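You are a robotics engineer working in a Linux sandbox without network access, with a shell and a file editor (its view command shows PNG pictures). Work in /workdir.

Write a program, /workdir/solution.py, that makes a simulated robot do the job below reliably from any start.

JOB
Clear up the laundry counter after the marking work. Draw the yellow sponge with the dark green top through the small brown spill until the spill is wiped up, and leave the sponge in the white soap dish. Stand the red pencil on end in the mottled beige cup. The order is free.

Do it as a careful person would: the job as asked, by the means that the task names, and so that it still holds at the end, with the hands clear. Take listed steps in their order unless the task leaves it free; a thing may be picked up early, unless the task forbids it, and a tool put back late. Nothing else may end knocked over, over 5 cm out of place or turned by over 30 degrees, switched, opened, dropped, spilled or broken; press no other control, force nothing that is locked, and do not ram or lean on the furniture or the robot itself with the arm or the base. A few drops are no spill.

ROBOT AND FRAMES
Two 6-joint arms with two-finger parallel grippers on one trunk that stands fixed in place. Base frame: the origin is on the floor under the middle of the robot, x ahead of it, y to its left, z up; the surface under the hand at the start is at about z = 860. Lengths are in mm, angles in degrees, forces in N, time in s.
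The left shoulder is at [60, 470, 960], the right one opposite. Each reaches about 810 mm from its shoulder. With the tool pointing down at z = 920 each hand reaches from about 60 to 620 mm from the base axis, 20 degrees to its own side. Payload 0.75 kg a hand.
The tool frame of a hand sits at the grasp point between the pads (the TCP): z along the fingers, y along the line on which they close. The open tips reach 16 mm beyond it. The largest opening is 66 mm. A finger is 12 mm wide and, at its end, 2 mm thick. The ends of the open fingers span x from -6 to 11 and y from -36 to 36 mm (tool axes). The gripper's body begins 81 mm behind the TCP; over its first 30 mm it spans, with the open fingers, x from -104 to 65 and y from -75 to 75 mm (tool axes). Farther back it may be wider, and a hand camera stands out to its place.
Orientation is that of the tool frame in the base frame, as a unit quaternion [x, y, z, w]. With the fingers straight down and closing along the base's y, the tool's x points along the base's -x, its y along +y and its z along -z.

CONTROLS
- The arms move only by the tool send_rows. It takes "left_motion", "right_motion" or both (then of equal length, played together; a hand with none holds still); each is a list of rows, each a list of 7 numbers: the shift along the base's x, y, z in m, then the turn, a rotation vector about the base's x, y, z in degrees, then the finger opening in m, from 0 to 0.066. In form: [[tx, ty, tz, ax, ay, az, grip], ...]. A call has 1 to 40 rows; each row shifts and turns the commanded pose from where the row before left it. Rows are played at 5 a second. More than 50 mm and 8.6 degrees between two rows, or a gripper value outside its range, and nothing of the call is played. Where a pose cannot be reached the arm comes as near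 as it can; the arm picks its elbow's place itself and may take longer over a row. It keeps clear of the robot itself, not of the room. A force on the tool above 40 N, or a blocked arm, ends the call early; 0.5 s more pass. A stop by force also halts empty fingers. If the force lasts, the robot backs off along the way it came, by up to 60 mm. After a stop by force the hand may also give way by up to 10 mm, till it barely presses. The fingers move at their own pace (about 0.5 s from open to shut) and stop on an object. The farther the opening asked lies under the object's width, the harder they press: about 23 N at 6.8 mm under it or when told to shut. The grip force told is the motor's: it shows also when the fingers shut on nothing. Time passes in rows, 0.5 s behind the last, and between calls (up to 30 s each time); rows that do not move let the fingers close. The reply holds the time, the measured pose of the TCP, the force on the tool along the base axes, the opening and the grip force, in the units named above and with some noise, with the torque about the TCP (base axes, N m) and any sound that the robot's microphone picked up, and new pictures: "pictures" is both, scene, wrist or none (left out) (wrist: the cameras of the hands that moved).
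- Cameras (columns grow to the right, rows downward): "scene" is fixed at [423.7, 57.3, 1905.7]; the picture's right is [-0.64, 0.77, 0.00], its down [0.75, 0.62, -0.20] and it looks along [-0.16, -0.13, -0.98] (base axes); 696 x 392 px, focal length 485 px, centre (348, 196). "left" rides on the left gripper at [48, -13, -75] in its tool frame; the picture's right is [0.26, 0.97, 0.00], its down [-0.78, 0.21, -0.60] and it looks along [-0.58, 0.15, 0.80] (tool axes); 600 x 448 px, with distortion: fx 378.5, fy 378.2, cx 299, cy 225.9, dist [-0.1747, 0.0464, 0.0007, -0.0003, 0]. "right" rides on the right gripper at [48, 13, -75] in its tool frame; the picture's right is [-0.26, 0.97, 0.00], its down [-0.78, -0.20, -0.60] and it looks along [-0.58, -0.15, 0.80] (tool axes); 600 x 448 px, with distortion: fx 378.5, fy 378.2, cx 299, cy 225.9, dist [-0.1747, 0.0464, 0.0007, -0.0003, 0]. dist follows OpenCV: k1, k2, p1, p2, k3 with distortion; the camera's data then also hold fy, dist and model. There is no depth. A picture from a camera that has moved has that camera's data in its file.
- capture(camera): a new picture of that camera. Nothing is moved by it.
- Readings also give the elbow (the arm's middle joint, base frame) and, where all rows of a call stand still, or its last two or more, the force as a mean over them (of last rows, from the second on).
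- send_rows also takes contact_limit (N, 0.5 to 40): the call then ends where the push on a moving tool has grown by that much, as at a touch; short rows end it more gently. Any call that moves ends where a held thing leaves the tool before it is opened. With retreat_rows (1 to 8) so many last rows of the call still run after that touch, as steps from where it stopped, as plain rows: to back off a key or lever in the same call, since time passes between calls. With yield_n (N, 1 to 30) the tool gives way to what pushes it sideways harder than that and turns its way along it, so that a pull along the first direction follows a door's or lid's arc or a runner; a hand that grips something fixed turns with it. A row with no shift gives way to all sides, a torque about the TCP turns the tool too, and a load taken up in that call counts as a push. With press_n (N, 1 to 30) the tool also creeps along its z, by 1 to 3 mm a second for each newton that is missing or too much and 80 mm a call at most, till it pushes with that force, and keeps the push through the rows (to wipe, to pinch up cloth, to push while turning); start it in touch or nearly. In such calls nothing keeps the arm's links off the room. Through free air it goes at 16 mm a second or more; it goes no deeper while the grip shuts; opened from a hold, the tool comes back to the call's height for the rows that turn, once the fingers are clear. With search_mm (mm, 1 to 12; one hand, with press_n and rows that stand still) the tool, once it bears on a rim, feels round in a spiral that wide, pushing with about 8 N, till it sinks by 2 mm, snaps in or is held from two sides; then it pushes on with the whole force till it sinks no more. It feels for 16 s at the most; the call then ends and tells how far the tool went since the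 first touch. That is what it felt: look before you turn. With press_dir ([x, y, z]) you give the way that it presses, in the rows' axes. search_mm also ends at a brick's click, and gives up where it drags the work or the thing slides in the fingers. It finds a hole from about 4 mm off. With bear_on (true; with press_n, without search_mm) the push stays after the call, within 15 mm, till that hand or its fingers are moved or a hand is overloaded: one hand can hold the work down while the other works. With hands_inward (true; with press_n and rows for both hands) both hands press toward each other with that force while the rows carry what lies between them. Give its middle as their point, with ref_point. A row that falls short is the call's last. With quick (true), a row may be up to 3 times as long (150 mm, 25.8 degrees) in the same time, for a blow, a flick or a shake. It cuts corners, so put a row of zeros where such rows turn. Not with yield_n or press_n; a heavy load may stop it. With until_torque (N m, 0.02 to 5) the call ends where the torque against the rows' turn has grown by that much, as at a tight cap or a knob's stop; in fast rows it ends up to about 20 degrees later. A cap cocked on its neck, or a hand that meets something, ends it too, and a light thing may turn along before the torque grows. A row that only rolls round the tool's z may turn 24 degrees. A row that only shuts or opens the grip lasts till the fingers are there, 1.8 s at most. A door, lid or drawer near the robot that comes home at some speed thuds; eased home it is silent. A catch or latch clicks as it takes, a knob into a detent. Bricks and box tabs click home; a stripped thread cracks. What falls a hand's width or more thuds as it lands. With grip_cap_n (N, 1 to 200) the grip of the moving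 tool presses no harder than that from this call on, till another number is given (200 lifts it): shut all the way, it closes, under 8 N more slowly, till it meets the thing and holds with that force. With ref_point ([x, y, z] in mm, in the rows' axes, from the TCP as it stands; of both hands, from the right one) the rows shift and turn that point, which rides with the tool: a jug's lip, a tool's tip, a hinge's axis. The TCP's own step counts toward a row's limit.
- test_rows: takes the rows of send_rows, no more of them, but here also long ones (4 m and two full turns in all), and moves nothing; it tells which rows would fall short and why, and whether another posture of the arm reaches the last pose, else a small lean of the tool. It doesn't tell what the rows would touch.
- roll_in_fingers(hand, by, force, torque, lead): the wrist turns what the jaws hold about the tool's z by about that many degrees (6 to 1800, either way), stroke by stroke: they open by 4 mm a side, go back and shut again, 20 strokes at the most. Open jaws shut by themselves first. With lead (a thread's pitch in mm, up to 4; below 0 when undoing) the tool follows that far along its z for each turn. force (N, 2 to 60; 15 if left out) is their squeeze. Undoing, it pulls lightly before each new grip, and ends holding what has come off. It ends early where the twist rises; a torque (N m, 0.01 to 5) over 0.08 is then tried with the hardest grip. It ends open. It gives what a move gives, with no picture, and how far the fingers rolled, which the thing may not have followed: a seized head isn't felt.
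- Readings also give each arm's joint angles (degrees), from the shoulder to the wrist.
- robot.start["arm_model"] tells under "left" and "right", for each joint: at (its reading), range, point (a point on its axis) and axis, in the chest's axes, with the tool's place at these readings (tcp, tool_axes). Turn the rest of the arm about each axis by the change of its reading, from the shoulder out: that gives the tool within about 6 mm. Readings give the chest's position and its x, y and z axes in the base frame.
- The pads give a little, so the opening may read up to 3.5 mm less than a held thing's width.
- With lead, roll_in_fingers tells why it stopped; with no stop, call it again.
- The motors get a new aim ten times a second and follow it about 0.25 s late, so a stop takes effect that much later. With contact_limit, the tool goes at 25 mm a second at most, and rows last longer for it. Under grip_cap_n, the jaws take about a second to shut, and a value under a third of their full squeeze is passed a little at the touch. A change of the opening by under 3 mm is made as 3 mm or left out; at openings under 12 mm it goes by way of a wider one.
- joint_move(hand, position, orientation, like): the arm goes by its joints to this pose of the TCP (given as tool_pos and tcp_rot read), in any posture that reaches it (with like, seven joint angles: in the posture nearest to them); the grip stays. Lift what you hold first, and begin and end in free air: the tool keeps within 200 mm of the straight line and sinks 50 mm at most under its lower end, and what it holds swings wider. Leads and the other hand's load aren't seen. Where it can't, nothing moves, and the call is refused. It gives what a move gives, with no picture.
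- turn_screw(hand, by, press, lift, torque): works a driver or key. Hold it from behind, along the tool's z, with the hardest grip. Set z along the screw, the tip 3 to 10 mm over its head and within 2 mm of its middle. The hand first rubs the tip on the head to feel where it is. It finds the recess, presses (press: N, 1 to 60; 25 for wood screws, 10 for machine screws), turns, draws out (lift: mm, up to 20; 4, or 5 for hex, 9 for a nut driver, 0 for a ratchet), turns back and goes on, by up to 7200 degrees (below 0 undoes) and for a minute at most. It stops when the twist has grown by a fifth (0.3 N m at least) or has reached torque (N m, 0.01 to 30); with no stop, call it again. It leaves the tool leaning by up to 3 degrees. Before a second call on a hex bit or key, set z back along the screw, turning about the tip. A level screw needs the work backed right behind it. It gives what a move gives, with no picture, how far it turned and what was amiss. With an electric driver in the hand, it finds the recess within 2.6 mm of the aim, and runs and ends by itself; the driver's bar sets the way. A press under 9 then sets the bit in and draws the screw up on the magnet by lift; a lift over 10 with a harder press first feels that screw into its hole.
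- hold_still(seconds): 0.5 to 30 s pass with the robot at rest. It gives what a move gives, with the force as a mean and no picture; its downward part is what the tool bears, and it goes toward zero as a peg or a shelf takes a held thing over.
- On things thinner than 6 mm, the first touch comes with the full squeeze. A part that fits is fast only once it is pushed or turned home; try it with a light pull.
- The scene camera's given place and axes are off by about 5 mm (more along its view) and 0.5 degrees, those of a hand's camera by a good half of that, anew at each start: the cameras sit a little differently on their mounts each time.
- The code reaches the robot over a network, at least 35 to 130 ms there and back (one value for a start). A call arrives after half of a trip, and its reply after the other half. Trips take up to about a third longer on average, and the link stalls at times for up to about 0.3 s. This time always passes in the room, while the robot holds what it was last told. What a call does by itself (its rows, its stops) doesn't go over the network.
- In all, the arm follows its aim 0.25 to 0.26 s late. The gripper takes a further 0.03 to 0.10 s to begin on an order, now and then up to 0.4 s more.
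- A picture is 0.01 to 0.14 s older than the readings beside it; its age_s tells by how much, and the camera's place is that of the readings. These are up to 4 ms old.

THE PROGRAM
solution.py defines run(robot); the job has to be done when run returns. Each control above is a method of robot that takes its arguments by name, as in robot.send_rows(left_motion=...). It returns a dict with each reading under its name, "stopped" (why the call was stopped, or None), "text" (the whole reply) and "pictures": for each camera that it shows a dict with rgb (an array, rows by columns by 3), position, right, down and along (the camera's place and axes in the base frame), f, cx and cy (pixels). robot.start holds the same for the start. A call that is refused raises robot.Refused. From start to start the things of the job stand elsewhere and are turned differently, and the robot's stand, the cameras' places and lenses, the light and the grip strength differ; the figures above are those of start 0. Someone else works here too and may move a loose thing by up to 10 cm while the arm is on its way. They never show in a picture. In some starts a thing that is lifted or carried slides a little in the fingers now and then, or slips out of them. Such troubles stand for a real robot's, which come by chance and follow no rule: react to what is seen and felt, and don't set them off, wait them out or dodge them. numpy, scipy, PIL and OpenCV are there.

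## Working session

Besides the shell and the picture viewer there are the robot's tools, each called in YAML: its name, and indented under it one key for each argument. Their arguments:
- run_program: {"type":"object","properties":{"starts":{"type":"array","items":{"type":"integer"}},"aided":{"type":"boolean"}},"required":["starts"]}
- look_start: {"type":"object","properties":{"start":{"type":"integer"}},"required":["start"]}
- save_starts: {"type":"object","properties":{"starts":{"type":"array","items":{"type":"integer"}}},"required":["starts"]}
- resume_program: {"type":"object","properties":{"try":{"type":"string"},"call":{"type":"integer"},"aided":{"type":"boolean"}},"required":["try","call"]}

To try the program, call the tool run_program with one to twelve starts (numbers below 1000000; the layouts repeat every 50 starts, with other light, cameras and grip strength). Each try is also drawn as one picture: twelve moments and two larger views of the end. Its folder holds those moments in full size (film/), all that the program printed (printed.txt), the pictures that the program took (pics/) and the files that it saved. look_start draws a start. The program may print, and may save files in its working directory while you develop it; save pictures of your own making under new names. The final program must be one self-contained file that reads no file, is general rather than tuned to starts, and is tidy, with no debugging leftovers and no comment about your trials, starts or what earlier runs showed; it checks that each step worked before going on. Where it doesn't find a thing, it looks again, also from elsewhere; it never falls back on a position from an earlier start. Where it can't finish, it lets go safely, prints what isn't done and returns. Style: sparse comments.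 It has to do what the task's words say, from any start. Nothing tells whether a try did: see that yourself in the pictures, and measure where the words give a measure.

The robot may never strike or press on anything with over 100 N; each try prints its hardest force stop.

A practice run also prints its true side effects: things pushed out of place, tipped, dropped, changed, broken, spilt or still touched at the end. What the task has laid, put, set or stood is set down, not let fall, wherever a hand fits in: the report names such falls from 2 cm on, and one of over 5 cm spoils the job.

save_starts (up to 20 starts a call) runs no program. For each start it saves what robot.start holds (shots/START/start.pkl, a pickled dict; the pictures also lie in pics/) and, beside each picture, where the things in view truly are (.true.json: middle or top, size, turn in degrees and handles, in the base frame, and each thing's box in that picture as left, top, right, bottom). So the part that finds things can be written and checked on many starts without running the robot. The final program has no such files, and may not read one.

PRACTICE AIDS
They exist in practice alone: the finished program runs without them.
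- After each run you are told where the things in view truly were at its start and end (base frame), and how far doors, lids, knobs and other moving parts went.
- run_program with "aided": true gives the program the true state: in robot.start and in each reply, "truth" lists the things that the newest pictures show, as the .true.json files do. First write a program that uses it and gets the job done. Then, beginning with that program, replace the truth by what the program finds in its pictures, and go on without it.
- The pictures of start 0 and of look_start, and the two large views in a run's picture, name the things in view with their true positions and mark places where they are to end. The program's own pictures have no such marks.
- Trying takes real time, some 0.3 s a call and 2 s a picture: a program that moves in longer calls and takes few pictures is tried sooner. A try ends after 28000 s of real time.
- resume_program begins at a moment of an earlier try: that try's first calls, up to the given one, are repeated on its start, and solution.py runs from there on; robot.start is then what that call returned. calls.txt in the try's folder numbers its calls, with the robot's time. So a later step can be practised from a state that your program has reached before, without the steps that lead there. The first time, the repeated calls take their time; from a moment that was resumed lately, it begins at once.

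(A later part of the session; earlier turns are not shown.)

```bash
cd /workdir && wc -l src/*.py && ls exp tmp | head -80
```

```text
   93 src/a_geom.py
   95 src/b_view.py
  193 src/c_find.py
  278 src/d_hand.py
  248 src/e_fit.py
  195 src/f_counter.py
  347 src/g_sponge.py
  208 src/h_pencil.py
   32 src/w_run.py
 1689 total
exp:
common.py
dbg.py
e10.py
e11.py
e12.py
e13.py
e2.py
e20.py
e3.py
e4.py
e5.py
e6.py
e7.py
e8.py
e9.py
full.py

tmp:
a.png
dishfits.pkl
held.pkl
m.png
m1.png
m2.png
m3.png
src_ctx6
```

```bash
cd /workdir && cat src/a_geom.py src/b_view.py src/c_find.py
```

```text
"""Wipe the spill with the sponge, leave it in the soap dish, and stand the pencil in the cup."""
import copy
import itertools

import cv2
import numpy as np
from scipy import ndimage
from scipy.optimize import least_squares
from scipy.spatial.transform import Rotation

TABLE = 860.0
UP = np.array([0.0, 0.0, 1.0])
DOWN = np.diag([-1.0, 1.0, -1.0])
OPEN = 66.0
TIP = 16.0


def first(option):
    return option[0]


def turn(vector):
    return Rotation.from_rotvec(np.asarray(vector, float), degrees=True).as_matrix()


def turn_of(matrix):
    return Rotation.from_matrix(matrix).as_rotvec(degrees=True)


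def wrap(angle, period=360.0):
    return (angle + period / 2) % period - period / 2


def heading(vector):
    return float(np.degrees(np.arctan2(vector[1], vector[0])))


def toward(yaw):
    return np.array([np.cos(np.radians(yaw)), np.sin(np.radians(yaw)), 0.0])


def at(xy, z):
    return np.array([xy[0], xy[1], z], float)


def attitude(yaw, pitch=0.0):
    """Fingers down, the camera facing yaw; pitch swings the fingers toward yaw."""
    return turn([0, 0, yaw]) @ turn([0, -pitch, 0]) @ DOWN


def yaw_pitch(rot):
    yaw = heading(rot[:, 1]) - 90
    return yaw, float(np.degrees(np.arctan2(rot[:, 2] @ toward(yaw), -rot[2, 2])))


class Kinematics:
    def __init__(self, model, chest):
        self.used = [i for i, (low, high) in enumerate(model["range"]) if high > low]
        self.zero, self.limits, points, axes = (
            np.array(model[key], float)[self.used] for key in ("at", "range", "point", "axis"))
        self.points = points + chest
        self.axes = axes / np.linalg.norm(axes, axis=1, keepdims=True)
        self.tcp = np.array(model["tcp"]) + chest
        self.rot = Rotation.from_matrix(np.array(model["tool_axes"]).T).as_matrix()

    def forward(self, joints):
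        rot, shift, points, axes = np.eye(3), np.zeros(3), [], []
        steps = turn(self.axes * (joints - self.zero)[:, None])
        for point, axis, step in zip(self.points, self.axes, steps):
            points.append(rot @ point + shift)
            axes.append(rot @ axis)
            shift = shift + rot @ (point - step @ point)
            rot = rot @ step
        tcp, axes = rot @ self.tcp + shift, np.array(axes)
        jacobian = np.vstack([np.radians(np.cross(axes, tcp - np.array(points)).T), axes.T])
        return tcp, rot @ self.rot, jacobian

    def inverse(self, pos, rot, joints):
        """The joint angles for a pose, found from a nearby posture, or None."""
        joints = np.array(joints, float)
        for _ in range(25):
            tcp, now, jacobian = self.forward(joints)
            miss = np.r_[pos - tcp, turn_of(rot @ now.T)]
            if np.abs(miss).max() < 0.02:
                return joints
            step = np.linalg.solve(jacobian.T @ jacobian + 1e-3 * np.eye(6), jacobian.T @ miss)
            joints += step * min(1.0, 20 / np.abs(step).max())
        return None

    def margin(self, joints):
        if joints is None:
            return -1.0
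        return float(min((joints - self.limits[:, 0]).min(), (self.limits[:, 1] - joints).min()))


def tones(rgb):
    """Log red/green, log green/blue and log brightness, relative to the counter's wood."""
    log = np.log(rgb.astype(np.float32) + 6)
    tone = np.dstack([log[..., 0] - log[..., 1], log[..., 1] - log[..., 2], log[..., 1]])
    red, yellow, light = np.moveaxis(tone, 2, 0)
    wood = (red > 0.06) & (red < 0.36) & (yellow > 0.19) & (yellow < 0.55) & (light > 4.4)
    usual = np.median(tone[wood], axis=0) if wood.mean() > 0.02 else [0.15, 0.31, 5.0]
    return tone - np.float32(usual)


def ramp(value, zero, one):
    return np.clip((value - zero) / (one - zero), 0, 1)


def sample(image, uv, border=0.0):
    uv = np.float32(uv)
    return cv2.remap(image, uv[..., 0], uv[..., 1], cv2.INTER_LINEAR, borderValue=(border,) * 3)


class View:
    """A picture with its camera's pose."""

    def __init__(self, picture, rot=None, pos=None):
        self.rgb = picture["rgb"]
        self.tone = tones(self.rgb)
        self.focal = np.array([picture["f"], picture.get("fy", picture["f"])])
        self.centre = np.array([picture["cx"], picture["cy"]])
        self.dist = np.array(picture.get("dist", np.zeros(5)), float)
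        axes = np.array([picture["right"], picture["down"], picture["along"]], float).T
        self.rot = Rotation.from_matrix(axes).as_matrix() if rot is None else rot
        self.pos = np.array(picture["position"], float) if pos is None else pos
        self.free = np.ones(self.rgb.shape[:2], np.float32)

    def project(self, points, rot=None, pos=None):
        rot, pos = (self.rot, self.pos) if rot is None else (rot, pos)
        local = (np.asarray(points, float) - pos) @ rot
        depth = np.maximum(local[..., 2], 1e-3 + 0.2 * np.abs(local[..., :2]).max(-1))
        x, y = local[..., 0] / depth, local[..., 1] / depth
        k1, k2, p1, p2, k3 = self.dist
        r = x * x + y * y
        gain = 1 + r * (k1 + r * (k2 + r * k3))
        return self.centre + self.focal * np.stack(
            [x * gain + 2 * p1 * x * y + p2 * (r + 2 * x * x),
             y * gain + p1 * (r + 2 * y * y) + 2 * p2 * x * y], -1)

    def rays(self, uv):
        flat = ((np.asarray(uv, float) - self.centre) / self.focal).reshape(-1, 1, 2)
        flat = cv2.undistortPointsIter(flat, np.eye(3), self.dist, None, None, (3, 30, 1e-8))[:, 0]
        return np.c_[flat, np.ones(len(flat))] @ self.rot.T

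    def hit(self, uv, z):
        rays = self.rays(uv)
        return self.pos + rays * (z - self.pos[2]) / np.minimum(rays[:, 2:], -1e-3)


def edge_offsets(score, free, uv, normals, reach):
    """Along each normal, where score falls most steeply, and by how much."""
    steps = np.arange(-reach - 2, reach + 3)
    line = uv[:, None] + steps[None, :, None] * normals[:, None]
    profile, seen = sample(score, line), sample(free, line) > 0.99
    fall = (profile[:, :-4] + profile[:, 1:-3] - profile[:, 3:-1] - profile[:, 4:]) / 2
    fall *= seen[:, :-4] & seen[:, 4:]
    best = np.clip(np.argmax(fall * (1 - 0.3 * np.abs(steps[2:-2]) / reach), 1), 1, 2 * reach - 1)
    before, peak, after = (fall[np.arange(len(uv)), best + k] for k in (-1, 0, 1))
    nudge = np.clip(0.5 * (after - before) / np.maximum(2 * peak - before - after, 1e-6), -1, 1)
    return best - reach + nudge, peak * (before > 0) * (after > 0)


def fit_outline(outline, start, spread, stages, free, used=True):
    """Fit the parameters of outline(x) -> (points, points just outside) to edges, in stages of (score, reach).

    Returns them with the share of visible points that lie on an edge, and those edges' summed strength."""
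    x, spread = np.array(start, float), np.array(spread, float)
    for score, reach in stages:
        uv, outside = outline(x)
        normals = (outside - uv) / np.linalg.norm(outside - uv, axis=1, keepdims=True)
        offset, strength = edge_offsets(np.float32(score), free, uv, normals, reach)
        good = (strength > 0.09) & used
        if good.sum() < 8:
            return x, 0.0, 0
        edges, weight = uv + normals * offset[:, None], np.minimum(strength[good], 0.6)

        def misses(x):
            return ((outline(x)[0] - edges) * normals).sum(1)[good]

        def residuals(x):
            miss = misses(x)
            return np.r_[weight * miss / (1 + (miss / (0.3 * reach)) ** 2) ** 0.35, (x - start) / spread]

        x = least_squares(residuals, x, x_scale=spread, max_nfev=8).x
    close = np.abs(misses(x)) < 2 * reach / 3
    visible = (sample(free, uv[None])[0] > 0.99) & used
    return x, close.sum() / max(1, visible.sum()), weight[close].sum()


CELL = 2.0
CORNER = np.array([200.0, -500.0])
GRID = CORNER + CELL * np.dstack(np.mgrid[:290, :510])

SPONGE = (47.5, 32.5, 7.0)  # half length, half width, corner radius
SPONGE_TOP = TABLE + 32
DISH = (55.0, 40.0, 20.0)
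DISH_TOP = TABLE + 16
PENCIL_HALF, PAINT_HALF, PENCIL_RADIUS = 65.0, 51.0, 4.5
CUP_RADIUS, CUP_INSIDE, CUP_TOP, CUP_FLOOR = 35.5, 31.5, TABLE + 90, TABLE + 7


class Thing:
    def __init__(self, xy, yaw=0.0, score=1.0):
        self.xy, self.yaw, self.score = np.array(xy[:2], float), float(yaw), float(score)

    def local(self, xy):
        return (np.asarray(xy)[..., :2] - self.xy) @ turn([0, 0, self.yaw])[:2, :2]


def cells_of(points):
    return tuple(np.clip(np.int32((points[:, :2] - CORNER) / CELL), 0, np.array(GRID.shape[:2]) - 1).T)


def box_distance(local, shape):
    """Signed distance from a rounded rectangle."""
    over = np.abs(local) - np.array(shape[:2]) + shape[2]
    return np.linalg.norm(np.maximum(over, 0), axis=-1) + np.minimum(over.max(-1), 0) - shape[2]


def green(tone):
    return ramp(tone[..., 0], -0.3, -0.8) * ramp(tone[..., 1], -0.25, 0.0)


def greenish(tone):
    """Green also where it is seen at a slant and looks pale."""
    return ramp(tone[..., 0] - 0.5 * np.minimum(tone[..., 1], 0), -0.13, -0.38)


def grey(tone):
    return ramp(tone[..., 1], -0.05, -0.19) * ramp(np.abs(tone[..., 0] + 0.12), 0.26, 0.16)


def white(tone):
    return grey(tone) * ramp(tone[..., 2], -1.2, -0.6)


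def red(tone):
    return ramp(tone[..., 0] - 0.55 * np.maximum(tone[..., 1], 0), 0.2, 0.55)


def brown(tone):
    return ramp(tone[..., 1], 0.25, 0.6) * ramp(tone[..., 0], 0.12, 0.3) * (1 - red(tone))


def wooden(tone):
    """Bare counter, in light or in shadow."""
    shade = np.clip(-tone[..., 2], 0, 1.2)
    return (ramp(np.abs(tone[..., 0] - 0.06 * shade), 0.2, 0.12)
            * ramp(np.abs(tone[..., 1] - 0.07 * shade - 0.03), 0.24, 0.15)
            * ramp(tone[..., 2], -2.2, -1.7))


def from_above(view, score, z):
    """score and the seen area, resampled onto the counter's grid at height z."""
    uv = view.project(np.dstack([GRID, np.full(GRID.shape[:2], z)]))
    seen = np.float32(sample(view.free, uv) > 0.99)
    return sample(np.float32(score), uv) * seen, seen


def best_box(view, score, z, shape, inner, outer, allowed, step=6, in_view=0.0):
    """The best place for a rounded rectangle with score in the band inner and none in outer."""
    score, seen = from_above(view, score, z)
    reach = int((np.hypot(*shape[:2]) + outer[1]) / CELL) + 1
    offsets = CELL * np.dstack(np.mgrid[-reach:reach + 1, -reach:reach + 1])
    best = Thing((0, 0), 0, -1)
    for yaw in range(0, 180, step):
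        distance = box_distance(Thing((0, 0), yaw).local(offsets), shape)
        means = []
        for (low, high), least in ((inner, 0.8), (outer, 0.3)):
            kernel = np.float32((distance > low) & (distance <= high))
            total, share = (cv2.filter2D(image, -1, kernel / kernel.sum(), borderType=cv2.BORDER_CONSTANT)
                            for image in (score, seen))
            means.append(total / np.maximum(share, least))
        fit = (means[0] - 1.3 * means[1] - 1.5 * np.maximum(in_view - share, 0)) * allowed
        cell = np.unravel_index(np.argmax(fit), fit.shape)
        if fit[cell] > best.score:
            best = Thing(GRID[cell], yaw, fit[cell])
    return best


def region(near=None, radius=160.0):
    inside = (GRID[..., 0] > 240) & (GRID[..., 0] < 730) & (np.abs(GRID[..., 1]) < 470)
    return inside if near is None else inside & (np.linalg.norm(GRID - near, axis=2) < radius)


def find_sponge(view, allowed):
    allowed = allowed & (GRID[..., 1] < 330)
    found = best_box(view, green(view.tone), SPONGE_TOP, SPONGE, (-99, -2), (4, 12), allowed)
    return found if found.score > 0.55 else None


def find_dish(view, allowed):
    found = best_box(view, white(view.tone), DISH_TOP - 4, DISH, (-99, -2), (4, 12), allowed, in_view=0.85)
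    return found if found.score > 0.55 else None


def find_pencil(view, allowed):
    score = red(view.tone)
    shape, allowed = (PAINT_HALF, 3.0, 0.0), allowed & (GRID[..., 1] > GRID[..., 0] - 650)
    found = best_box(view, score, TABLE + PENCIL_RADIUS, shape, (-99, 0), (6, 12), allowed, 4)
    if found.score < 0.35:
        return None
    weight = from_above(view, score, TABLE + PENCIL_RADIUS)[0]
    weight *= box_distance(found.local(GRID), (PAINT_HALF + 15, 10.0, 0.0)) < 0
    points, weight = GRID[weight > 0.3], weight[weight > 0.3]
    middle = np.average(points, 0, weight)
    axis = np.linalg.eigh(np.cov(points.T, aweights=weight))[1][:, 1]
    ends = np.percentile((points - middle) @ axis, [1, 99])
    return Thing(middle + axis * ends.mean(), heading(axis), found.score)


def ring(radius, count=48):
    angles = np.linspace(0, 2 * np.pi, count, endpoint=False)
    return radius * np.c_[np.cos(angles), np.sin(angles)]


def cup_outline(view, xy, rot=None, pos=None):
    """Points on the cup's silhouette, and points just outside them."""
    eye = view.pos if pos is None else pos
    normals = ring(1.0)
    facing = normals @ (eye[:2] - xy) > CUP_RADIUS
    z = np.where(facing, TABLE + 2, CUP_TOP)
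    radius = np.where(facing, CUP_RADIUS - 1.5, CUP_RADIUS)[:, None]
    return [view.project(np.c_[xy + normals * (radius + out), z], rot, pos) for out in (0, 1)]


def find_cup(view, allowed):
    """A pale ring at the rim's height, round a darker inside, on a grey body that stands on wood."""
    light, seen = from_above(view, view.tone[..., 2], CUP_TOP)
    pale = from_above(view, white(view.tone), CUP_TOP)[0]
    votes = np.zeros_like(light)
    for normal in ring(1.0, 32):
        def shifted(image, radius):
            shift = np.float32([[1, 0, -normal[1] * radius / CELL], [0, 1, -normal[0] * radius / CELL]])
            return cv2.warpAffine(image, shift, image.shape[::-1])
        rim = np.maximum(shifted(light, CUP_RADIUS - 1), shifted(light, CUP_RADIUS - 3))
        rise = ramp(rim - shifted(light, CUP_RADIUS - 8), 0.0, 0.2) * shifted(seen, CUP_RADIUS - 8)
        votes += rise * shifted(pale, CUP_RADIUS - 2) / 32
    votes *= allowed
    peaks = np.argwhere((votes == ndimage.maximum_filter(votes, 9)) & (votes > 0.2))
    best, body, wood = None, np.float32(1 - wooden(view.tone)), np.float32(wooden(view.tone))
    for cell in sorted(map(tuple, peaks), key=lambda c: -votes[c])[:12]:
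        near = tuple(slice(max(c - 2, 0), c + 3) for c in cell)
        weight = np.maximum(votes[near] - 0.7 * votes[cell], 0).ravel()
        xy = np.average(GRID[near].reshape(-1, 2), 0, weight)
        edge, outside = cup_outline(view, xy)
        filled = sample(body, (edge - 5 * (outside - edge))[None]).mean()
        alone = sample(wood, (edge + 7 * (outside - edge))[None]).mean()
        score = votes[cell] * (0.4 + 0.6 * filled) * (0.4 + 0.6 * alone)
        if score > 0.3 and (best is None or score > best.score):
            best = Thing(xy, 0, score)
    return best


def find_spill(view, allowed, least=250.0):
    """The grid points of the largest brown patch that lies on wood, or None."""
    wet = (from_above(view, brown(view.tone), TABLE)[0] > 0.5) & allowed
    wood = from_above(view, wooden(view.tone), TABLE)[0]
    labels, count = ndimage.label(ndimage.binary_opening(wet))
    best = None
    for label in range(1, count + 1):
        patch = labels == label
        area = patch.sum() * CELL ** 2
        if least < area < 12000 and (best is None or patch.sum() > len(best)):
            around = ndimage.binary_dilation(patch, iterations=5) & ~ndimage.binary_dilation(patch, iterations=2)
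            if wood[around].mean() > 0.65:
                best = GRID[patch]
    return best


def residue(view, spill):
    """The points of a spill that still look browner than the wood round about, and of any patch nearby."""
    tone, middle, cells = view.tone, spill.mean(0), cells_of(spill)
    stain = from_above(view, tone[..., 0] + tone[..., 1] + 0.13 * np.minimum(tone[..., 2], 0), TABLE)[0]
    wood = from_above(view, wooden(tone), TABLE)[0] > 0.5
    if wood[cells].mean() < 0.7:
        return spill
    left = spill[cv2.GaussianBlur(stain, (0, 0), 2.5)[cells] > np.median(stain[region(middle, 80) & wood]) + 0.22]
    patch = find_spill(view, region(middle, 110), 30)
    return left if patch is None else np.vstack([left, patch])
```

```bash
cd /workdir && cat src/d_hand.py src/e_fit.py
```

```text
ARM, WRIST = 604.0, 200.0  # from the shoulder to the wrist, and from there to the grasp point
STRETCH = 575.0  # in a straighter arm the joints' friction alone may read as an overload
FINGERTIP = np.array([8.0, 0.0, TIP])
SOFTNESS = np.array([0.3, 0.4, 0.15, 1.5, 0.6, 0.0])  # degrees per N m, for each joint
FRICTION = np.array([[-0.4, -3.3, -2.1, -0.1, -0.3, 0], [0.4, 1.8, 1.6, 0.1, 0.3, 0]])  # N m
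FRICTION_PER_MM = np.array([[0, -0.006, 0, 0, 0, 0], [0, 0.002, 0, 0, 0, 0]])


class Trouble(Exception):
    """A step did not go as planned."""


def finger_outline(view, rot, pos):
    """Points on the silhouette of the open fingertips in a hand's picture, and points just outside."""
    front, back, outer = np.array([[8.1, 33, TIP], [-1.6, 33, TIP], [8.1, 35.4, TIP]])
    edges = ((outer + [5.9, 11.5, -28], outer), (front, back), (back, back + [-10.1, 2.8, -28]))
    steps = np.linspace(0.1, 0.9, 12)[:, None]
    points, outside = [], []
    for side in (1, -1):
        for start, end in edges:
            uv = view.project((start + (end - start) * steps) * [1, side, 1], rot, pos)
            along = (uv[-1] - uv[0]) / np.linalg.norm(uv[-1] - uv[0])
            points.append(uv)
            outside.append(uv + side * np.array([-along[1], along[0]]))
    return np.vstack(points), np.vstack(outside)


def block(xs, ys, zs):
    """Points that fill a box."""
    axes = [np.linspace(low, high, int((high - low) / 28) + 2) for low, high in (xs, ys, zs)]
    return np.stack(np.meshgrid(*axes), -1).reshape(-1, 3)


BODY = np.vstack([block((-28, 28), (-76, 76), (-108, -81)), block((38, 66), (-26, 26), (-98, -68)),
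                  block((-120, -40), (-26, 26), (-140, -90)), block((-45, 45), (-45, 45), (-245, -130))])


def fingers(opening):
    sections = (((-2, 8), (0, 3), TIP), ((-7, 11), (0, 8), 2), ((-12, 14), (0, 14), -12), ((-28, 28), (0, 27), -42))
    return np.array([(x, side * (opening / 2 + y), z)
                     for xs, ys, z in sections for x in xs for y in ys for side in (1, -1)])


def hull(pos, rot, opening, load=()):
    """Points all over the gripper and what it holds."""
    return pos + np.vstack([BODY, fingers(opening), *load]) @ rot.T


class Hand:
    def __init__(self, robot, side, readings):
        self.robot, self.side, self.readings = robot, side, readings
        self.kin = Kinematics(robot.start["arm_model"][side], np.array(robot.start["chest position"]))
        self.shoulder = self.kin.points[1]
        self.grip, self.load, self.most_stretch = OPEN, [], STRETCH
        self.tilt, self.lift = np.eye(3), 0.0  # how the hand truly lies against its readings
        self.lens = View(robot.start["pictures"][side])
        self.eye_rot, self.eye_pos = self.rot.T @ self.lens.rot, (self.lens.pos - self.pos) @ self.rot

    def read(self, name):
        return np.array(self.readings[f"{self.side}_{name}"], float)

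    @property
    def pos(self):
        return self.read("tool_pos") + self.lift * UP

    @property
    def rot(self):
        return self.tilt @ Rotation.from_quat(self.read("tcp_rot")).as_matrix()

    def solve(self, pos, rot, joints):
        return self.kin.inverse(pos - self.lift * UP, self.tilt.T @ rot, joints)

    @property
    def joints(self):
        rough = self.read("joint angles")[self.kin.used]
        fine = self.solve(self.pos, self.rot, rough)
        return rough if fine is None else fine

    @property
    def width(self):
        return float(self.read("gripper_width"))

    @property
    def holds(self):
        return self.read("gripper_force") > 1.5 and self.width > 3

    def outward(self, pos):
        return heading(np.asarray(pos)[:2] - self.shoulder[:2])

    def posture(self, pos, rot):
        """The joint angles for a pose with the elbow up and the wrist bent forward, or None."""
        wrist = pos - WRIST * rot[:, 2]
        span = wrist - self.shoulder
        if np.linalg.norm(span) > ARM - 7:
            return None
        slope = np.degrees(np.arctan2(np.hypot(*span[:2]), span[2]))
        bend = np.degrees(np.arccos(np.linalg.norm(span) / ARM))
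        rest = attitude(self.outward(wrist), 180 - slope - bend).T @ rot
        sign = self.kin.axes[0, 2]
        return self.solve(pos, rot, [sign * self.outward(wrist), slope - bend - 11, 2 * bend + 11,
                                     sign * heading(rest[:, 2]), np.degrees(np.arccos(np.clip(rest[2, 2], -1, 1))),
                                     sign * heading(rest[2] * [-1, 1, 0])])

    def stretch(self, pos, rot):
        return np.linalg.norm(pos - WRIST * rot[:, 2] - self.shoulder)

    def reaches(self, pos, rot, extra=0.0):
        if self.stretch(pos, rot) > self.most_stretch + extra:
            return False
        joints = self.posture(pos, rot)
        return self.kin.margin(joints) > 2 and joints[4] > 12

    def lean_to_reach(self, pos, rot, pivot, most=40):
        """The least outward lean about pivot that brings a pose within reach, and that pose; or None."""
        for lean in range(0, most + 1, 4):
            swing = turn(-lean * toward(self.outward(pivot) + 90))
            pose = pivot + swing @ (pos - pivot), swing @ rot
            if self.reaches(*pose):
                return lean, pose
        return None

    def above(self, pos, rot, rise):
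        found = self.lean_to_reach(pos + rise * UP, rot, pos + rise * UP)
        if not found:
            raise Trouble("a place is out of reach")
        return found[1]

    def sweep(self, postures):
        """Poses on the way through postures, with the joints turning evenly."""
        poses = []
        for start, end in zip([self.joints] + postures, postures):
            speeds = [self.kin.forward(joints)[2] @ (end - start) for joints in np.linspace(start, end, 5)]
            count = max(max(np.linalg.norm(s[:3]) / 30, np.linalg.norm(s[3:]) / 6, 1) for s in speeds)
            for joints in np.linspace(start, end, int(np.ceil(count)) + 1)[1:]:
                pos, rot, _ = self.kin.forward(joints)
                poses.append((pos + self.lift * UP, self.tilt @ rot))
        return poses

    def line(self, stops, step):
        """Poses on the straight way through stops."""
        poses = []
        for (pos, rot), (next_pos, next_rot) in zip([(self.pos, self.rot)] + stops, stops):
            spin = turn_of(next_rot @ rot.T)
            count = int(max(np.linalg.norm(next_pos - pos) / step, np.linalg.norm(spin) / 6)) + 1
            poses += [(pos + (next_pos - pos) * k, turn(spin * k) @ rot) for k in np.arange(1, count + 1) / count]
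        return poses

    def strain(self):
        """How far each joint trails its command, and how far it does so when sliding back or forth."""
        tcp, rot, jacobian = self.kin.forward(self.joints)
        force, lever = self.read("ft_force"), WRIST * rot[:, 2]
        torque = np.degrees(jacobian[:3]).T @ force + jacobian[3:].T @ (
            1000 * self.read("wrist_torque") - np.cross(lever, force))
        stretch = np.linalg.norm((tcp - lever - self.shoulder)[:2]) - 390
        return -torque / 1000 * SOFTNESS, *((FRICTION + stretch * FRICTION_PER_MM) * SOFTNESS)

    def rows_for(self, poses):
        """Rows through as many poses as one call takes, each joint led by its friction."""
        rows, joints, (lag, low, high) = [], self.joints, self.strain()
        pos, rot, _ = self.kin.forward(joints + lag)
        for count, pose in enumerate(poses, 1):
            last, joints = joints, self.solve(*pose, joints)
            if joints is None:
                raise Trouble("a pose is out of reach")
            step = joints - last
            edge = np.where(step > 0, np.maximum(lag, high), np.minimum(lag, low))
            lag = lag + (edge - lag) * np.minimum(np.abs(step) / 0.15, 1)
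            next_pos, next_rot, _ = self.kin.forward(joints + lag)
            shift, spin = next_pos - pos, turn_of(next_rot @ rot.T)
            parts = int(max(np.linalg.norm(shift) / 48, np.linalg.norm(spin) / 8.3)) + 1
            rows += [[*(shift / 1000 / parts), *(spin / parts), self.grip / 1000]] * parts
            pos, rot = next_pos, next_rot
            if len(rows) > 34:
                break
        return rows[:40], count

    def play(self, poses, **options):
        """Move through poses; the reason for an early stop, or None."""
        for _ in range(12):
            rows, count = self.rows_for(poses)
            stopped = self.send(rows, **options)
            if stopped and ("left the tool" not in stopped or self.load and not self.holds):
                return stopped
            if stopped:  # soft foam sets that stop off without leaving the fingers
                count = np.argmin([np.linalg.norm(pos - self.pos) + 3 * np.linalg.norm(turn_of(rot @ self.rot.T))
                                   for pos, rot in poses[:count]])
            poses = poses[count:]
            if not poses:
                return None
        return "the move did not come to its end"

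    def send(self, rows, **options):
        try:
            reply = self.robot.send_rows(**{f"{self.side}_motion": np.array(rows, float).tolist()}, **options)
        except self.robot.Refused as refusal:
            raise Trouble(f"a move was refused ({refusal})") from refusal
        self.readings.update(reply)
        if "passed its limit" in (reply["stopped"] or "") and self.stretch(self.pos, self.rot) > STRETCH - 20:
            self.most_stretch = max(self.most_stretch - 6, STRETCH - 24)
        return reply["stopped"]

    def rest(self, rows=1, rise=0.0, **options):
        return self.send([[0, 0, rise / rows / 1000, 0, 0, 0, self.grip / 1000]] * rows, **options)

    def go(self, pos, rot=None, step=30.0, **options):
        return self.play(self.line([(pos, self.rot if rot is None else rot)], step), **options)

    def settle(self, pos, rot, tolerance=1.5, tries=6):
        """Work off what the joints' friction and sag leave of a move."""
        for _ in range(tries):
            if np.linalg.norm(pos - self.pos) < tolerance and np.linalg.norm(turn_of(rot @ self.rot.T)) < 1.5:
                break
            self.go(pos, rot)

    def set_grip(self, opening, rows=2, **options):
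        self.grip = float(opening)
        return self.rest(rows, **options)

    def look(self):
        self.rest(pictures="wrist")
        view = View(self.readings["pictures"][self.side], self.rot @ self.eye_rot, self.pos + self.rot @ self.eye_pos)
        view.free = self.past_fingers(self.width)
        return view

    def sees(self, points, pos, rot, margin):
        """Whether the camera would show all points from a pose, and nearly all past the open fingers."""
        uv = self.lens.project(points, rot @ self.eye_rot, pos + rot @ self.eye_pos)
        inside = (uv > margin).all() and (uv < np.array(self.lens.rgb.shape[1::-1]) - margin).all()
        return inside and sample(self.past_fingers(OPEN), uv[None]).mean() > 0.85

    def adopt(self, sighting, top):
        """Correct the hand's tilt and height by a thing known to lie level at top, and return that thing."""
        fix = turn(-sighting.tilt)
        centre = self.pos + fix @ (sighting.centre - self.pos)
        self.tilt, self.lift = fix @ self.tilt, self.lift + top - centre[2]
        return Thing(centre, sighting.yaw)

    def past_fingers(self, opening):
        free = np.full(self.lens.rgb.shape[:2], 255, np.uint8)
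        blade = [(8.1, 0, TIP), (-1.6, 0, TIP), (8.1, 2.4, TIP), (19, 24, -36), (19, 0, -36), (-21, 0, -36)]
        root = [(x, y, z) for x in (-28, 28) for y in (0, 27) for z in (-38, -50)]
        for side in (1, -1):
            for corners in (np.array(blade), np.array(root)):
                points = np.vstack([corners * k + corner * (1 - k) for corner in corners for k in (0.25, 0.5, 1)])
                uv = self.lens.project((points + [0, opening / 2, 0]) * [1, side, 1], self.eye_rot, self.eye_pos)
                cv2.fillConvexPoly(free, cv2.convexHull(np.int32(uv)), 0)
        return np.float32(cv2.erode(free, np.ones((9, 9))) > 0)

    def hide(self, view):
        """Mark what this arm covers in another camera's picture."""
        wrist, elbow = self.pos - WRIST * self.rot[:, 2], self.read("elbow")
        cube = block((-45, 45), (-45, 45), (-45, 45))
        parts = (hull(self.pos, self.rot, self.width, self.load), np.vstack([wrist + cube, elbow + cube]),
                 np.vstack([elbow + cube, self.shoulder + cube]))
        for points in parts:
            cv2.fillConvexPoly(view.free, cv2.convexHull(np.int32(view.project(points))), 0)

    def calibrate(self, views):
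        """Find where the camera sits from the open fingertips, the only dark thing common to all views."""
        view = views[0]
        dark = ramp(np.max([v.rgb.max(2) for v in views], 0).astype(np.float32), 170, 30)
        soft = cv2.GaussianBlur(dark, (0, 0), 2)

        def contrast(pos):
            uv, outside = finger_outline(view, self.eye_rot, pos)
            normals = 4 * (outside - uv)
            return (sample(soft, (uv - normals)[None]) - sample(soft, (uv + normals)[None])).mean()

        shifts = np.arange(-9, 9.1, 1.5)
        rough = max((self.eye_pos + self.eye_rot @ [a, b, 0] for a in shifts for b in shifts), key=contrast)
        x, share, _ = fit_outline(
            lambda x: finger_outline(view, self.eye_rot @ turn(x[3:]), rough + x[:3]), np.zeros(6),
            [4, 4, 4, 0.3, 0.3, 0.3], [(dark, reach) for reach in (10, 5, 3)], np.ones_like(dark))
        if share > 0.6:
            self.eye_pos, self.eye_rot = rough + x[:3], self.eye_rot @ turn(x[3:])
        return share > 0.6


SPONGE_EDGES, DISH_EDGES = [(0, 7.0, 0)], [(0, 1.4, -0.75), (0.2, 15.3, 0.4)]


def box_rim(shape, spacing=3.0):
    """Points round a rounded rectangle, and their outward normals."""
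    points, normals = [], []
    inner = np.array(shape[:2]) - shape[2]
    for k, corner in enumerate(([1, 1], [-1, 1], [-1, -1], [1, -1])):
        for angle in np.arange(90 * k + 15, 90 * k + 90, 30):
            normals.append(toward(angle)[:2])
            points.append(inner * corner + shape[2] * normals[-1])
        normal, along = toward(90 * k + 90)[:2], toward(90 * k + 180)[:2]
        for step in np.arange(spacing / 2, 2 * inner[k % 2], spacing):
            normals.append(normal)
            points.append(inner * corner + shape[2] * normal + step * along)
    return np.array(points), np.array(normals)


def outline_of(thing, shape, heights):
    rim = thing.xy + box_rim(shape, 10)[0] @ turn([0, 0, thing.yaw])[:2, :2].T
    return np.vstack([np.c_[rim, np.full(len(rim), z)] for z in heights])


class Sighting(Thing):
    """A box's top as fitted in a hand's picture."""

    def __init__(self, centre, rot, score=1.0):
        super().__init__(centre, heading(rot[:, 0]), score)
        self.centre, self.rot = centre, rot
        self.tilt = turn_of(rot @ turn([0, 0, -self.yaw]))


class BoxFit:
    """Fits a box's top; the sides that face the camera by more than a slope show edges at (slope, depth, inset)."""

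    def __init__(self, view, guess, shape, top, edges):
        self.view, self.middle, self.yaw = view, at(guess.xy, top), guess.yaw
        self.across = toward(heading(self.middle - view.pos) + 90)
        points, normals = box_rim(shape)
        facing = ((guess.local(view.pos) - points) * normals).sum(1) / abs(view.pos[2] - top)
        points, normals = (np.c_[flat, np.zeros(len(flat))] for flat in (points, normals))
        parts = [(facing <= 0, 0.0, 0.0)] + [(facing > slope, depth, inset) for slope, depth, inset in edges]
        rows = [(points[part] - inset * normals[part] - depth * UP, normals[part], np.cross(normals[part], UP))
                for part, depth, inset in parts]
        upright = (facing <= 0) & ((np.roll(facing, 1) > 0) | (np.roll(facing, -1) > 0))
        rows += [(points[upright] - depth * UP, normals[upright], 0 * normals[upright] + UP)
                 for depth in np.arange(1.5, edges[0][1] - 1, 0.7)]
        self.points, self.normals, self.tangents = map(np.vstack, zip(*rows))
        self.far = np.arange(len(self.points)) < (facing <= 0).sum()

    def pose(self, x):
        tilt = x[3] * self.across + x[4] * np.cross(self.across, UP)
        return self.middle + x[:3], turn(tilt) @ turn([0, 0, self.yaw + x[5]])

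    def outline(self, x):
        centre, rot = self.pose(x)
        uv, out, along = self.view.project(centre + (self.points + np.array([0 * self.normals, self.normals, self.tangents]) / 2) @ rot.T)
        across = (along - uv)[:, ::-1] * [1, -1]
        return uv, uv + across * np.sign((across * (out - uv)).sum(1, keepdims=True) + 1e-9)

    def fit(self, start, tilts, score, reaches, used=True):
        stages = [(score, reach) for reach in reaches]
        return fit_outline(self.outline, start, [30, 30, 15, *tilts, 10], stages, self.view.free, used)

    def result(self, x, share, support):
        self.view.dbg = self.outline(x)[0]
        return Sighting(*self.pose(x), share) if share > 0.7 and support > 20 else None


def largest_patch(mask):
    labels = ndimage.label(mask)[0]
    return np.argwhere(labels == 1 + np.argmax(np.bincount(labels.ravel(), minlength=2)[1:]))[:, ::-1]


def rough_place(view, score, guess, shape, top):
    return best_box(view, score, top, shape, (-99, -2), (4, 12), region(guess.xy, 60))


def fit_sponge(view, guess, top=SPONGE_TOP, tilt=4.0):
    score = greenish(view.tone)
    box = BoxFit(view, rough_place(view, score, guess, SPONGE, top), SPONGE, top, SPONGE_EDGES)
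    return box.result(*box.fit(np.zeros(6), [tilt, tilt], score, (40, 30, 20, 12, 6, 3, 3)))


def fit_dish(view, guess):
    """The near wall may look white or mirror the wood, so its rim and foot are sought together."""
    pale, blue, fits = grey(view.tone), view.tone[..., 2] - view.tone[..., 1], []
    for place in (rough_place(view, pale, guess, DISH, DISH_TOP), guess):
        box = BoxFit(view, place, DISH, DISH_TOP, DISH_EDGES)
        rough = box.fit(np.zeros(6), [1, 2], pale, (30, 20, 12, 6), box.far)[0]
        for tilt in np.arange(-7, 7.1, 1.4):
            x = box.fit(np.r_[rough[:3], tilt, rough[4:]], [0.05, 2], pale, (12, 5), box.far)[0]
            fits.append((box, *box.fit(x, [4, 4], blue, (6, 4, 3))))
    return BoxFit.result(*max(fits, key=lambda fit: fit[3] * fit[2]))


def fit_close(view, shape, edges, body, score, centre, rot, spread):
    """A box near a given pose that fills much of the picture; the fingers may dent the middle of a sponge's sides."""
    near = np.zeros_like(score)
    around = outline_of(Thing((0, 0)), np.add(shape, 25), [0.0])
    cv2.fillConvexPoly(near, cv2.convexHull(np.int32(view.project(centre + around @ rot.T))), 1.0)
    patch = largest_patch(ndimage.binary_opening(body * near * view.free > 0.5, iterations=3))
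    if not len(patch):
        return None
    filled = cv2.fillConvexPoly(np.zeros_like(score), cv2.convexHull(np.int32(patch)), 1.0)
    stages, inside = [(filled, reach) for reach in (70, 50, 30, 15)], copy.copy(view)
    for _ in range(2):
        inside.rot, inside.pos = rot.T @ view.rot, (view.pos - centre) @ rot
        box = BoxFit(inside, Thing((0, 0)), shape, 0.0, edges)
        used = shape == DISH or np.abs(box.points[:, 0]) > 27
        x, share, support = fit_outline(box.outline, np.zeros(6), spread, stages, view.free, used)
        shift, spin = box.pose(x)
        centre, rot, stages = centre + rot @ shift, rot @ spin, [(score, reach) for reach in (10, 6, 4, 3)]
    view.dbg = box.outline(x)[0]; view.raw = x, share, support
    return Sighting(centre, rot, share) if share > 0.5 and support > 10 else None


def close_sponge(view, centre, rot, spread=(10, 10, 6, 4, 4, 5)):
    score = greenish(view.tone)
    return fit_close(view, SPONGE, SPONGE_EDGES, score, score, centre, rot, spread)


def close_dish(view, centre, rot, spread=(10, 10, 6, 4, 4, 5)):
    return fit_close(view, DISH, DISH_EDGES, grey(view.tone), view.tone[..., 2] - view.tone[..., 1], centre, rot, spread)


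def rim_shows(view, sponge):
    """Whether the dish's rim is seen round the sponge."""
    points, normals = box_rim(DISH)
    bands = [at(sponge.xy, DISH_TOP) + np.c_[points + out * normals, np.zeros(len(points))] @ turn([0, 0, sponge.yaw]).T
             for out in range(-8, 7, 2)]
    return (sample(white(view.tone), view.project(np.array(bands))).max(0) > 0.4).mean() > 0.35


def paint_pixels(view, near):
    """The pixels of the largest red patch among those for which near holds."""
    mask = red(view.tone) * view.free > 0.5
    uv = np.argwhere(mask)[:, ::-1]
    if len(uv):
        mask[uv[:, 1], uv[:, 0]] = near(uv)
    return largest_patch(ndimage.binary_closing(mask, iterations=2))


def long_axis(points, way):
    """Both ends of a strip of points; the second lies toward way."""
    middle, axis = points.mean(0), np.linalg.eigh(np.cov(points.T))[1][:, -1]
    axis *= 1 if axis @ way > 0 else -1
    return middle + np.percentile((points - middle) @ axis, [0.5, 99.5])[:, None] * axis


def fit_pencil(view, guess, yaw):
    """The pencil from close by, where only the end that points toward yaw need be seen."""
    def laid(uv):
        return view.hit(uv, TABLE + PENCIL_RADIUS)[:, :2]

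    uv = paint_pixels(view, lambda uv: box_distance(guess.local(laid(uv)), (PAINT_HALF + 25, 22.0, 0.0)) < 0)
    if len(uv) < 600:
        return None
    start, end = long_axis(laid(uv), toward(yaw)[:2])
    return Thing(end - (PAINT_HALF + 2) * toward(heading(end - start))[:2], heading(end - start))


def cup_edges():
    """Edges of the cup seen from -x and above, about the middle of its rim, and the way to their darker side."""
    round_, sides = np.c_[ring(1.0, 36), np.zeros(36)], np.array([[0, 1.0, 0], [0, -1.0, 0]])
    far, near = round_[round_[:, 0] > -0.1], round_[round_[:, 0] < -0.2]
    parts = [(CUP_RADIUS * far, far), (CUP_INSIDE * round_, -round_),
             ((CUP_RADIUS - 1.5) * near + (TABLE - CUP_TOP) * UP, near)]
    parts += [((CUP_RADIUS - 0.01 * depth) * sides - depth * UP, sides) for depth in range(6, 88, 5)]
    return [np.vstack(column) for column in zip(*parts)]


def fit_cup(view, guess):
    """The cup from the side: it is bluer than the wood and the shadows, and its rim is the brightest part."""
    points, darker = cup_edges()
    middle = at(guess.xy, CUP_TOP)

    def outline(x):
        rot = turn([x[3], x[4], 0]) @ turn([0, 0, heading(middle + x[:3] - view.pos)])
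        return [view.project(middle + x[:3] + (points + out * darker) @ rot.T) for out in (0.0, 0.5)]

    blue = view.tone[..., 2] - view.tone[..., 1]
    slope = np.dstack(np.gradient(cv2.GaussianBlur(blue, (0, 0), 1.6))[::-1])
    slope = np.float32(slope * (view.free / (0.02 + np.linalg.norm(slope, axis=2)))[..., None])
    uv, outside = outline(np.zeros(5))
    normals = (outside - uv) / np.linalg.norm(outside - uv, axis=1, keepdims=True)
    distance, starts = np.linalg.norm((middle - view.pos)[:2]), []
    frames = np.array([turn([0, 0, heading(middle - view.pos) + np.degrees(aside / distance)])
                       for aside in range(-120, 121, 2)])
    for farther in range(-112, 113, 16):
        places = np.array([(distance + farther, 0, CUP_TOP + higher - view.pos[2]) for higher in range(-36, 37, 2)])
        votes = np.array([-(sample(slope, view.project(view.pos + (places[:, None] + points) @ frame.T)) * normals).sum(2).mean(1)
                          for frame in frames])
        frame, place = np.unravel_index(np.argmax(votes), votes.shape)
        starts.append((votes.max(), view.pos + frames[frame] @ places[place] - middle))
    fits = [fit_outline(outline, np.r_[start, 0, 0], [30, 30, 30, 3, 3], [(blue, reach) for reach in (7, 5, 4, 3)], view.free)
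            for vote, start in sorted(starts, key=first)[-6:] if vote > 0.25]
    x, share, _ = max(fits, key=lambda fit: fit[2], default=(np.zeros(5), 0, 0))
    view.dbg = outline(x)[0]
    return Sighting(middle + x[:3], turn([x[3], x[4], 0]), share) if share > 0.45 else None


def seen_from_cup(view, cup):
    """The view with its camera placed as it stands to the middle of the cup's rim."""
    moved = copy.copy(view)
    moved.rot, moved.pos = cup.rot.T @ view.rot, (view.pos - cup.centre) @ cup.rot
    return moved


def pencil_rays(view):
    """Rays to the upper and the lower end of the red that shows over the cup, in a view seen from the cup; or None."""
    ahead = toward(heading(-view.pos))

    def beside_cup(uv):
        rays = view.rays(uv)
        return view.pos - rays * (view.pos @ ahead) / np.maximum(rays @ ahead, 0.1)[:, None]

    uv = paint_pixels(view, lambda uv: np.linalg.norm(beside_cup(uv) - 50 * UP, axis=1) < 150)
    if len(uv) < 40:
        return None
    rays = long_axis(beside_cup(uv), -UP) - view.pos
    return rays / np.linalg.norm(rays, axis=1, keepdims=True)


def hanging_pencil(views):
    """The pencil's lower end, and the way it points, from two views seen from the cup; or None."""
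    rays = [pencil_rays(view) for view in views]
    if any(pair is None for pair in rays):
        return None
    across = [np.eye(3) - np.outer(low, low) for _, low in rays]
    end = np.linalg.solve(sum(across), sum(a @ view.pos for a, view in zip(across, views)))
    way = np.cross(*(np.cross(*pair) for pair in rays))
    way *= -np.sign(way[2]) / np.linalg.norm(way)
    if np.linalg.norm(across[0] @ (end - views[0].pos)) > 6:
        return None
    return end + (PENCIL_HALF - PAINT_HALF) * way, way


def pencil_in_cup(view, cup):
    """Whether the red goes out of sight behind the near half of the cup's rim."""
    view = seen_from_cup(view, cup)
    rays = pencil_rays(view)
    if rays is None:
        return False
    spot = view.pos - rays[1] * view.pos[2] / rays[1][2]
    return np.linalg.norm(spot) < CUP_RADIUS + 12 and spot @ toward(heading(view.pos)) > -8
```

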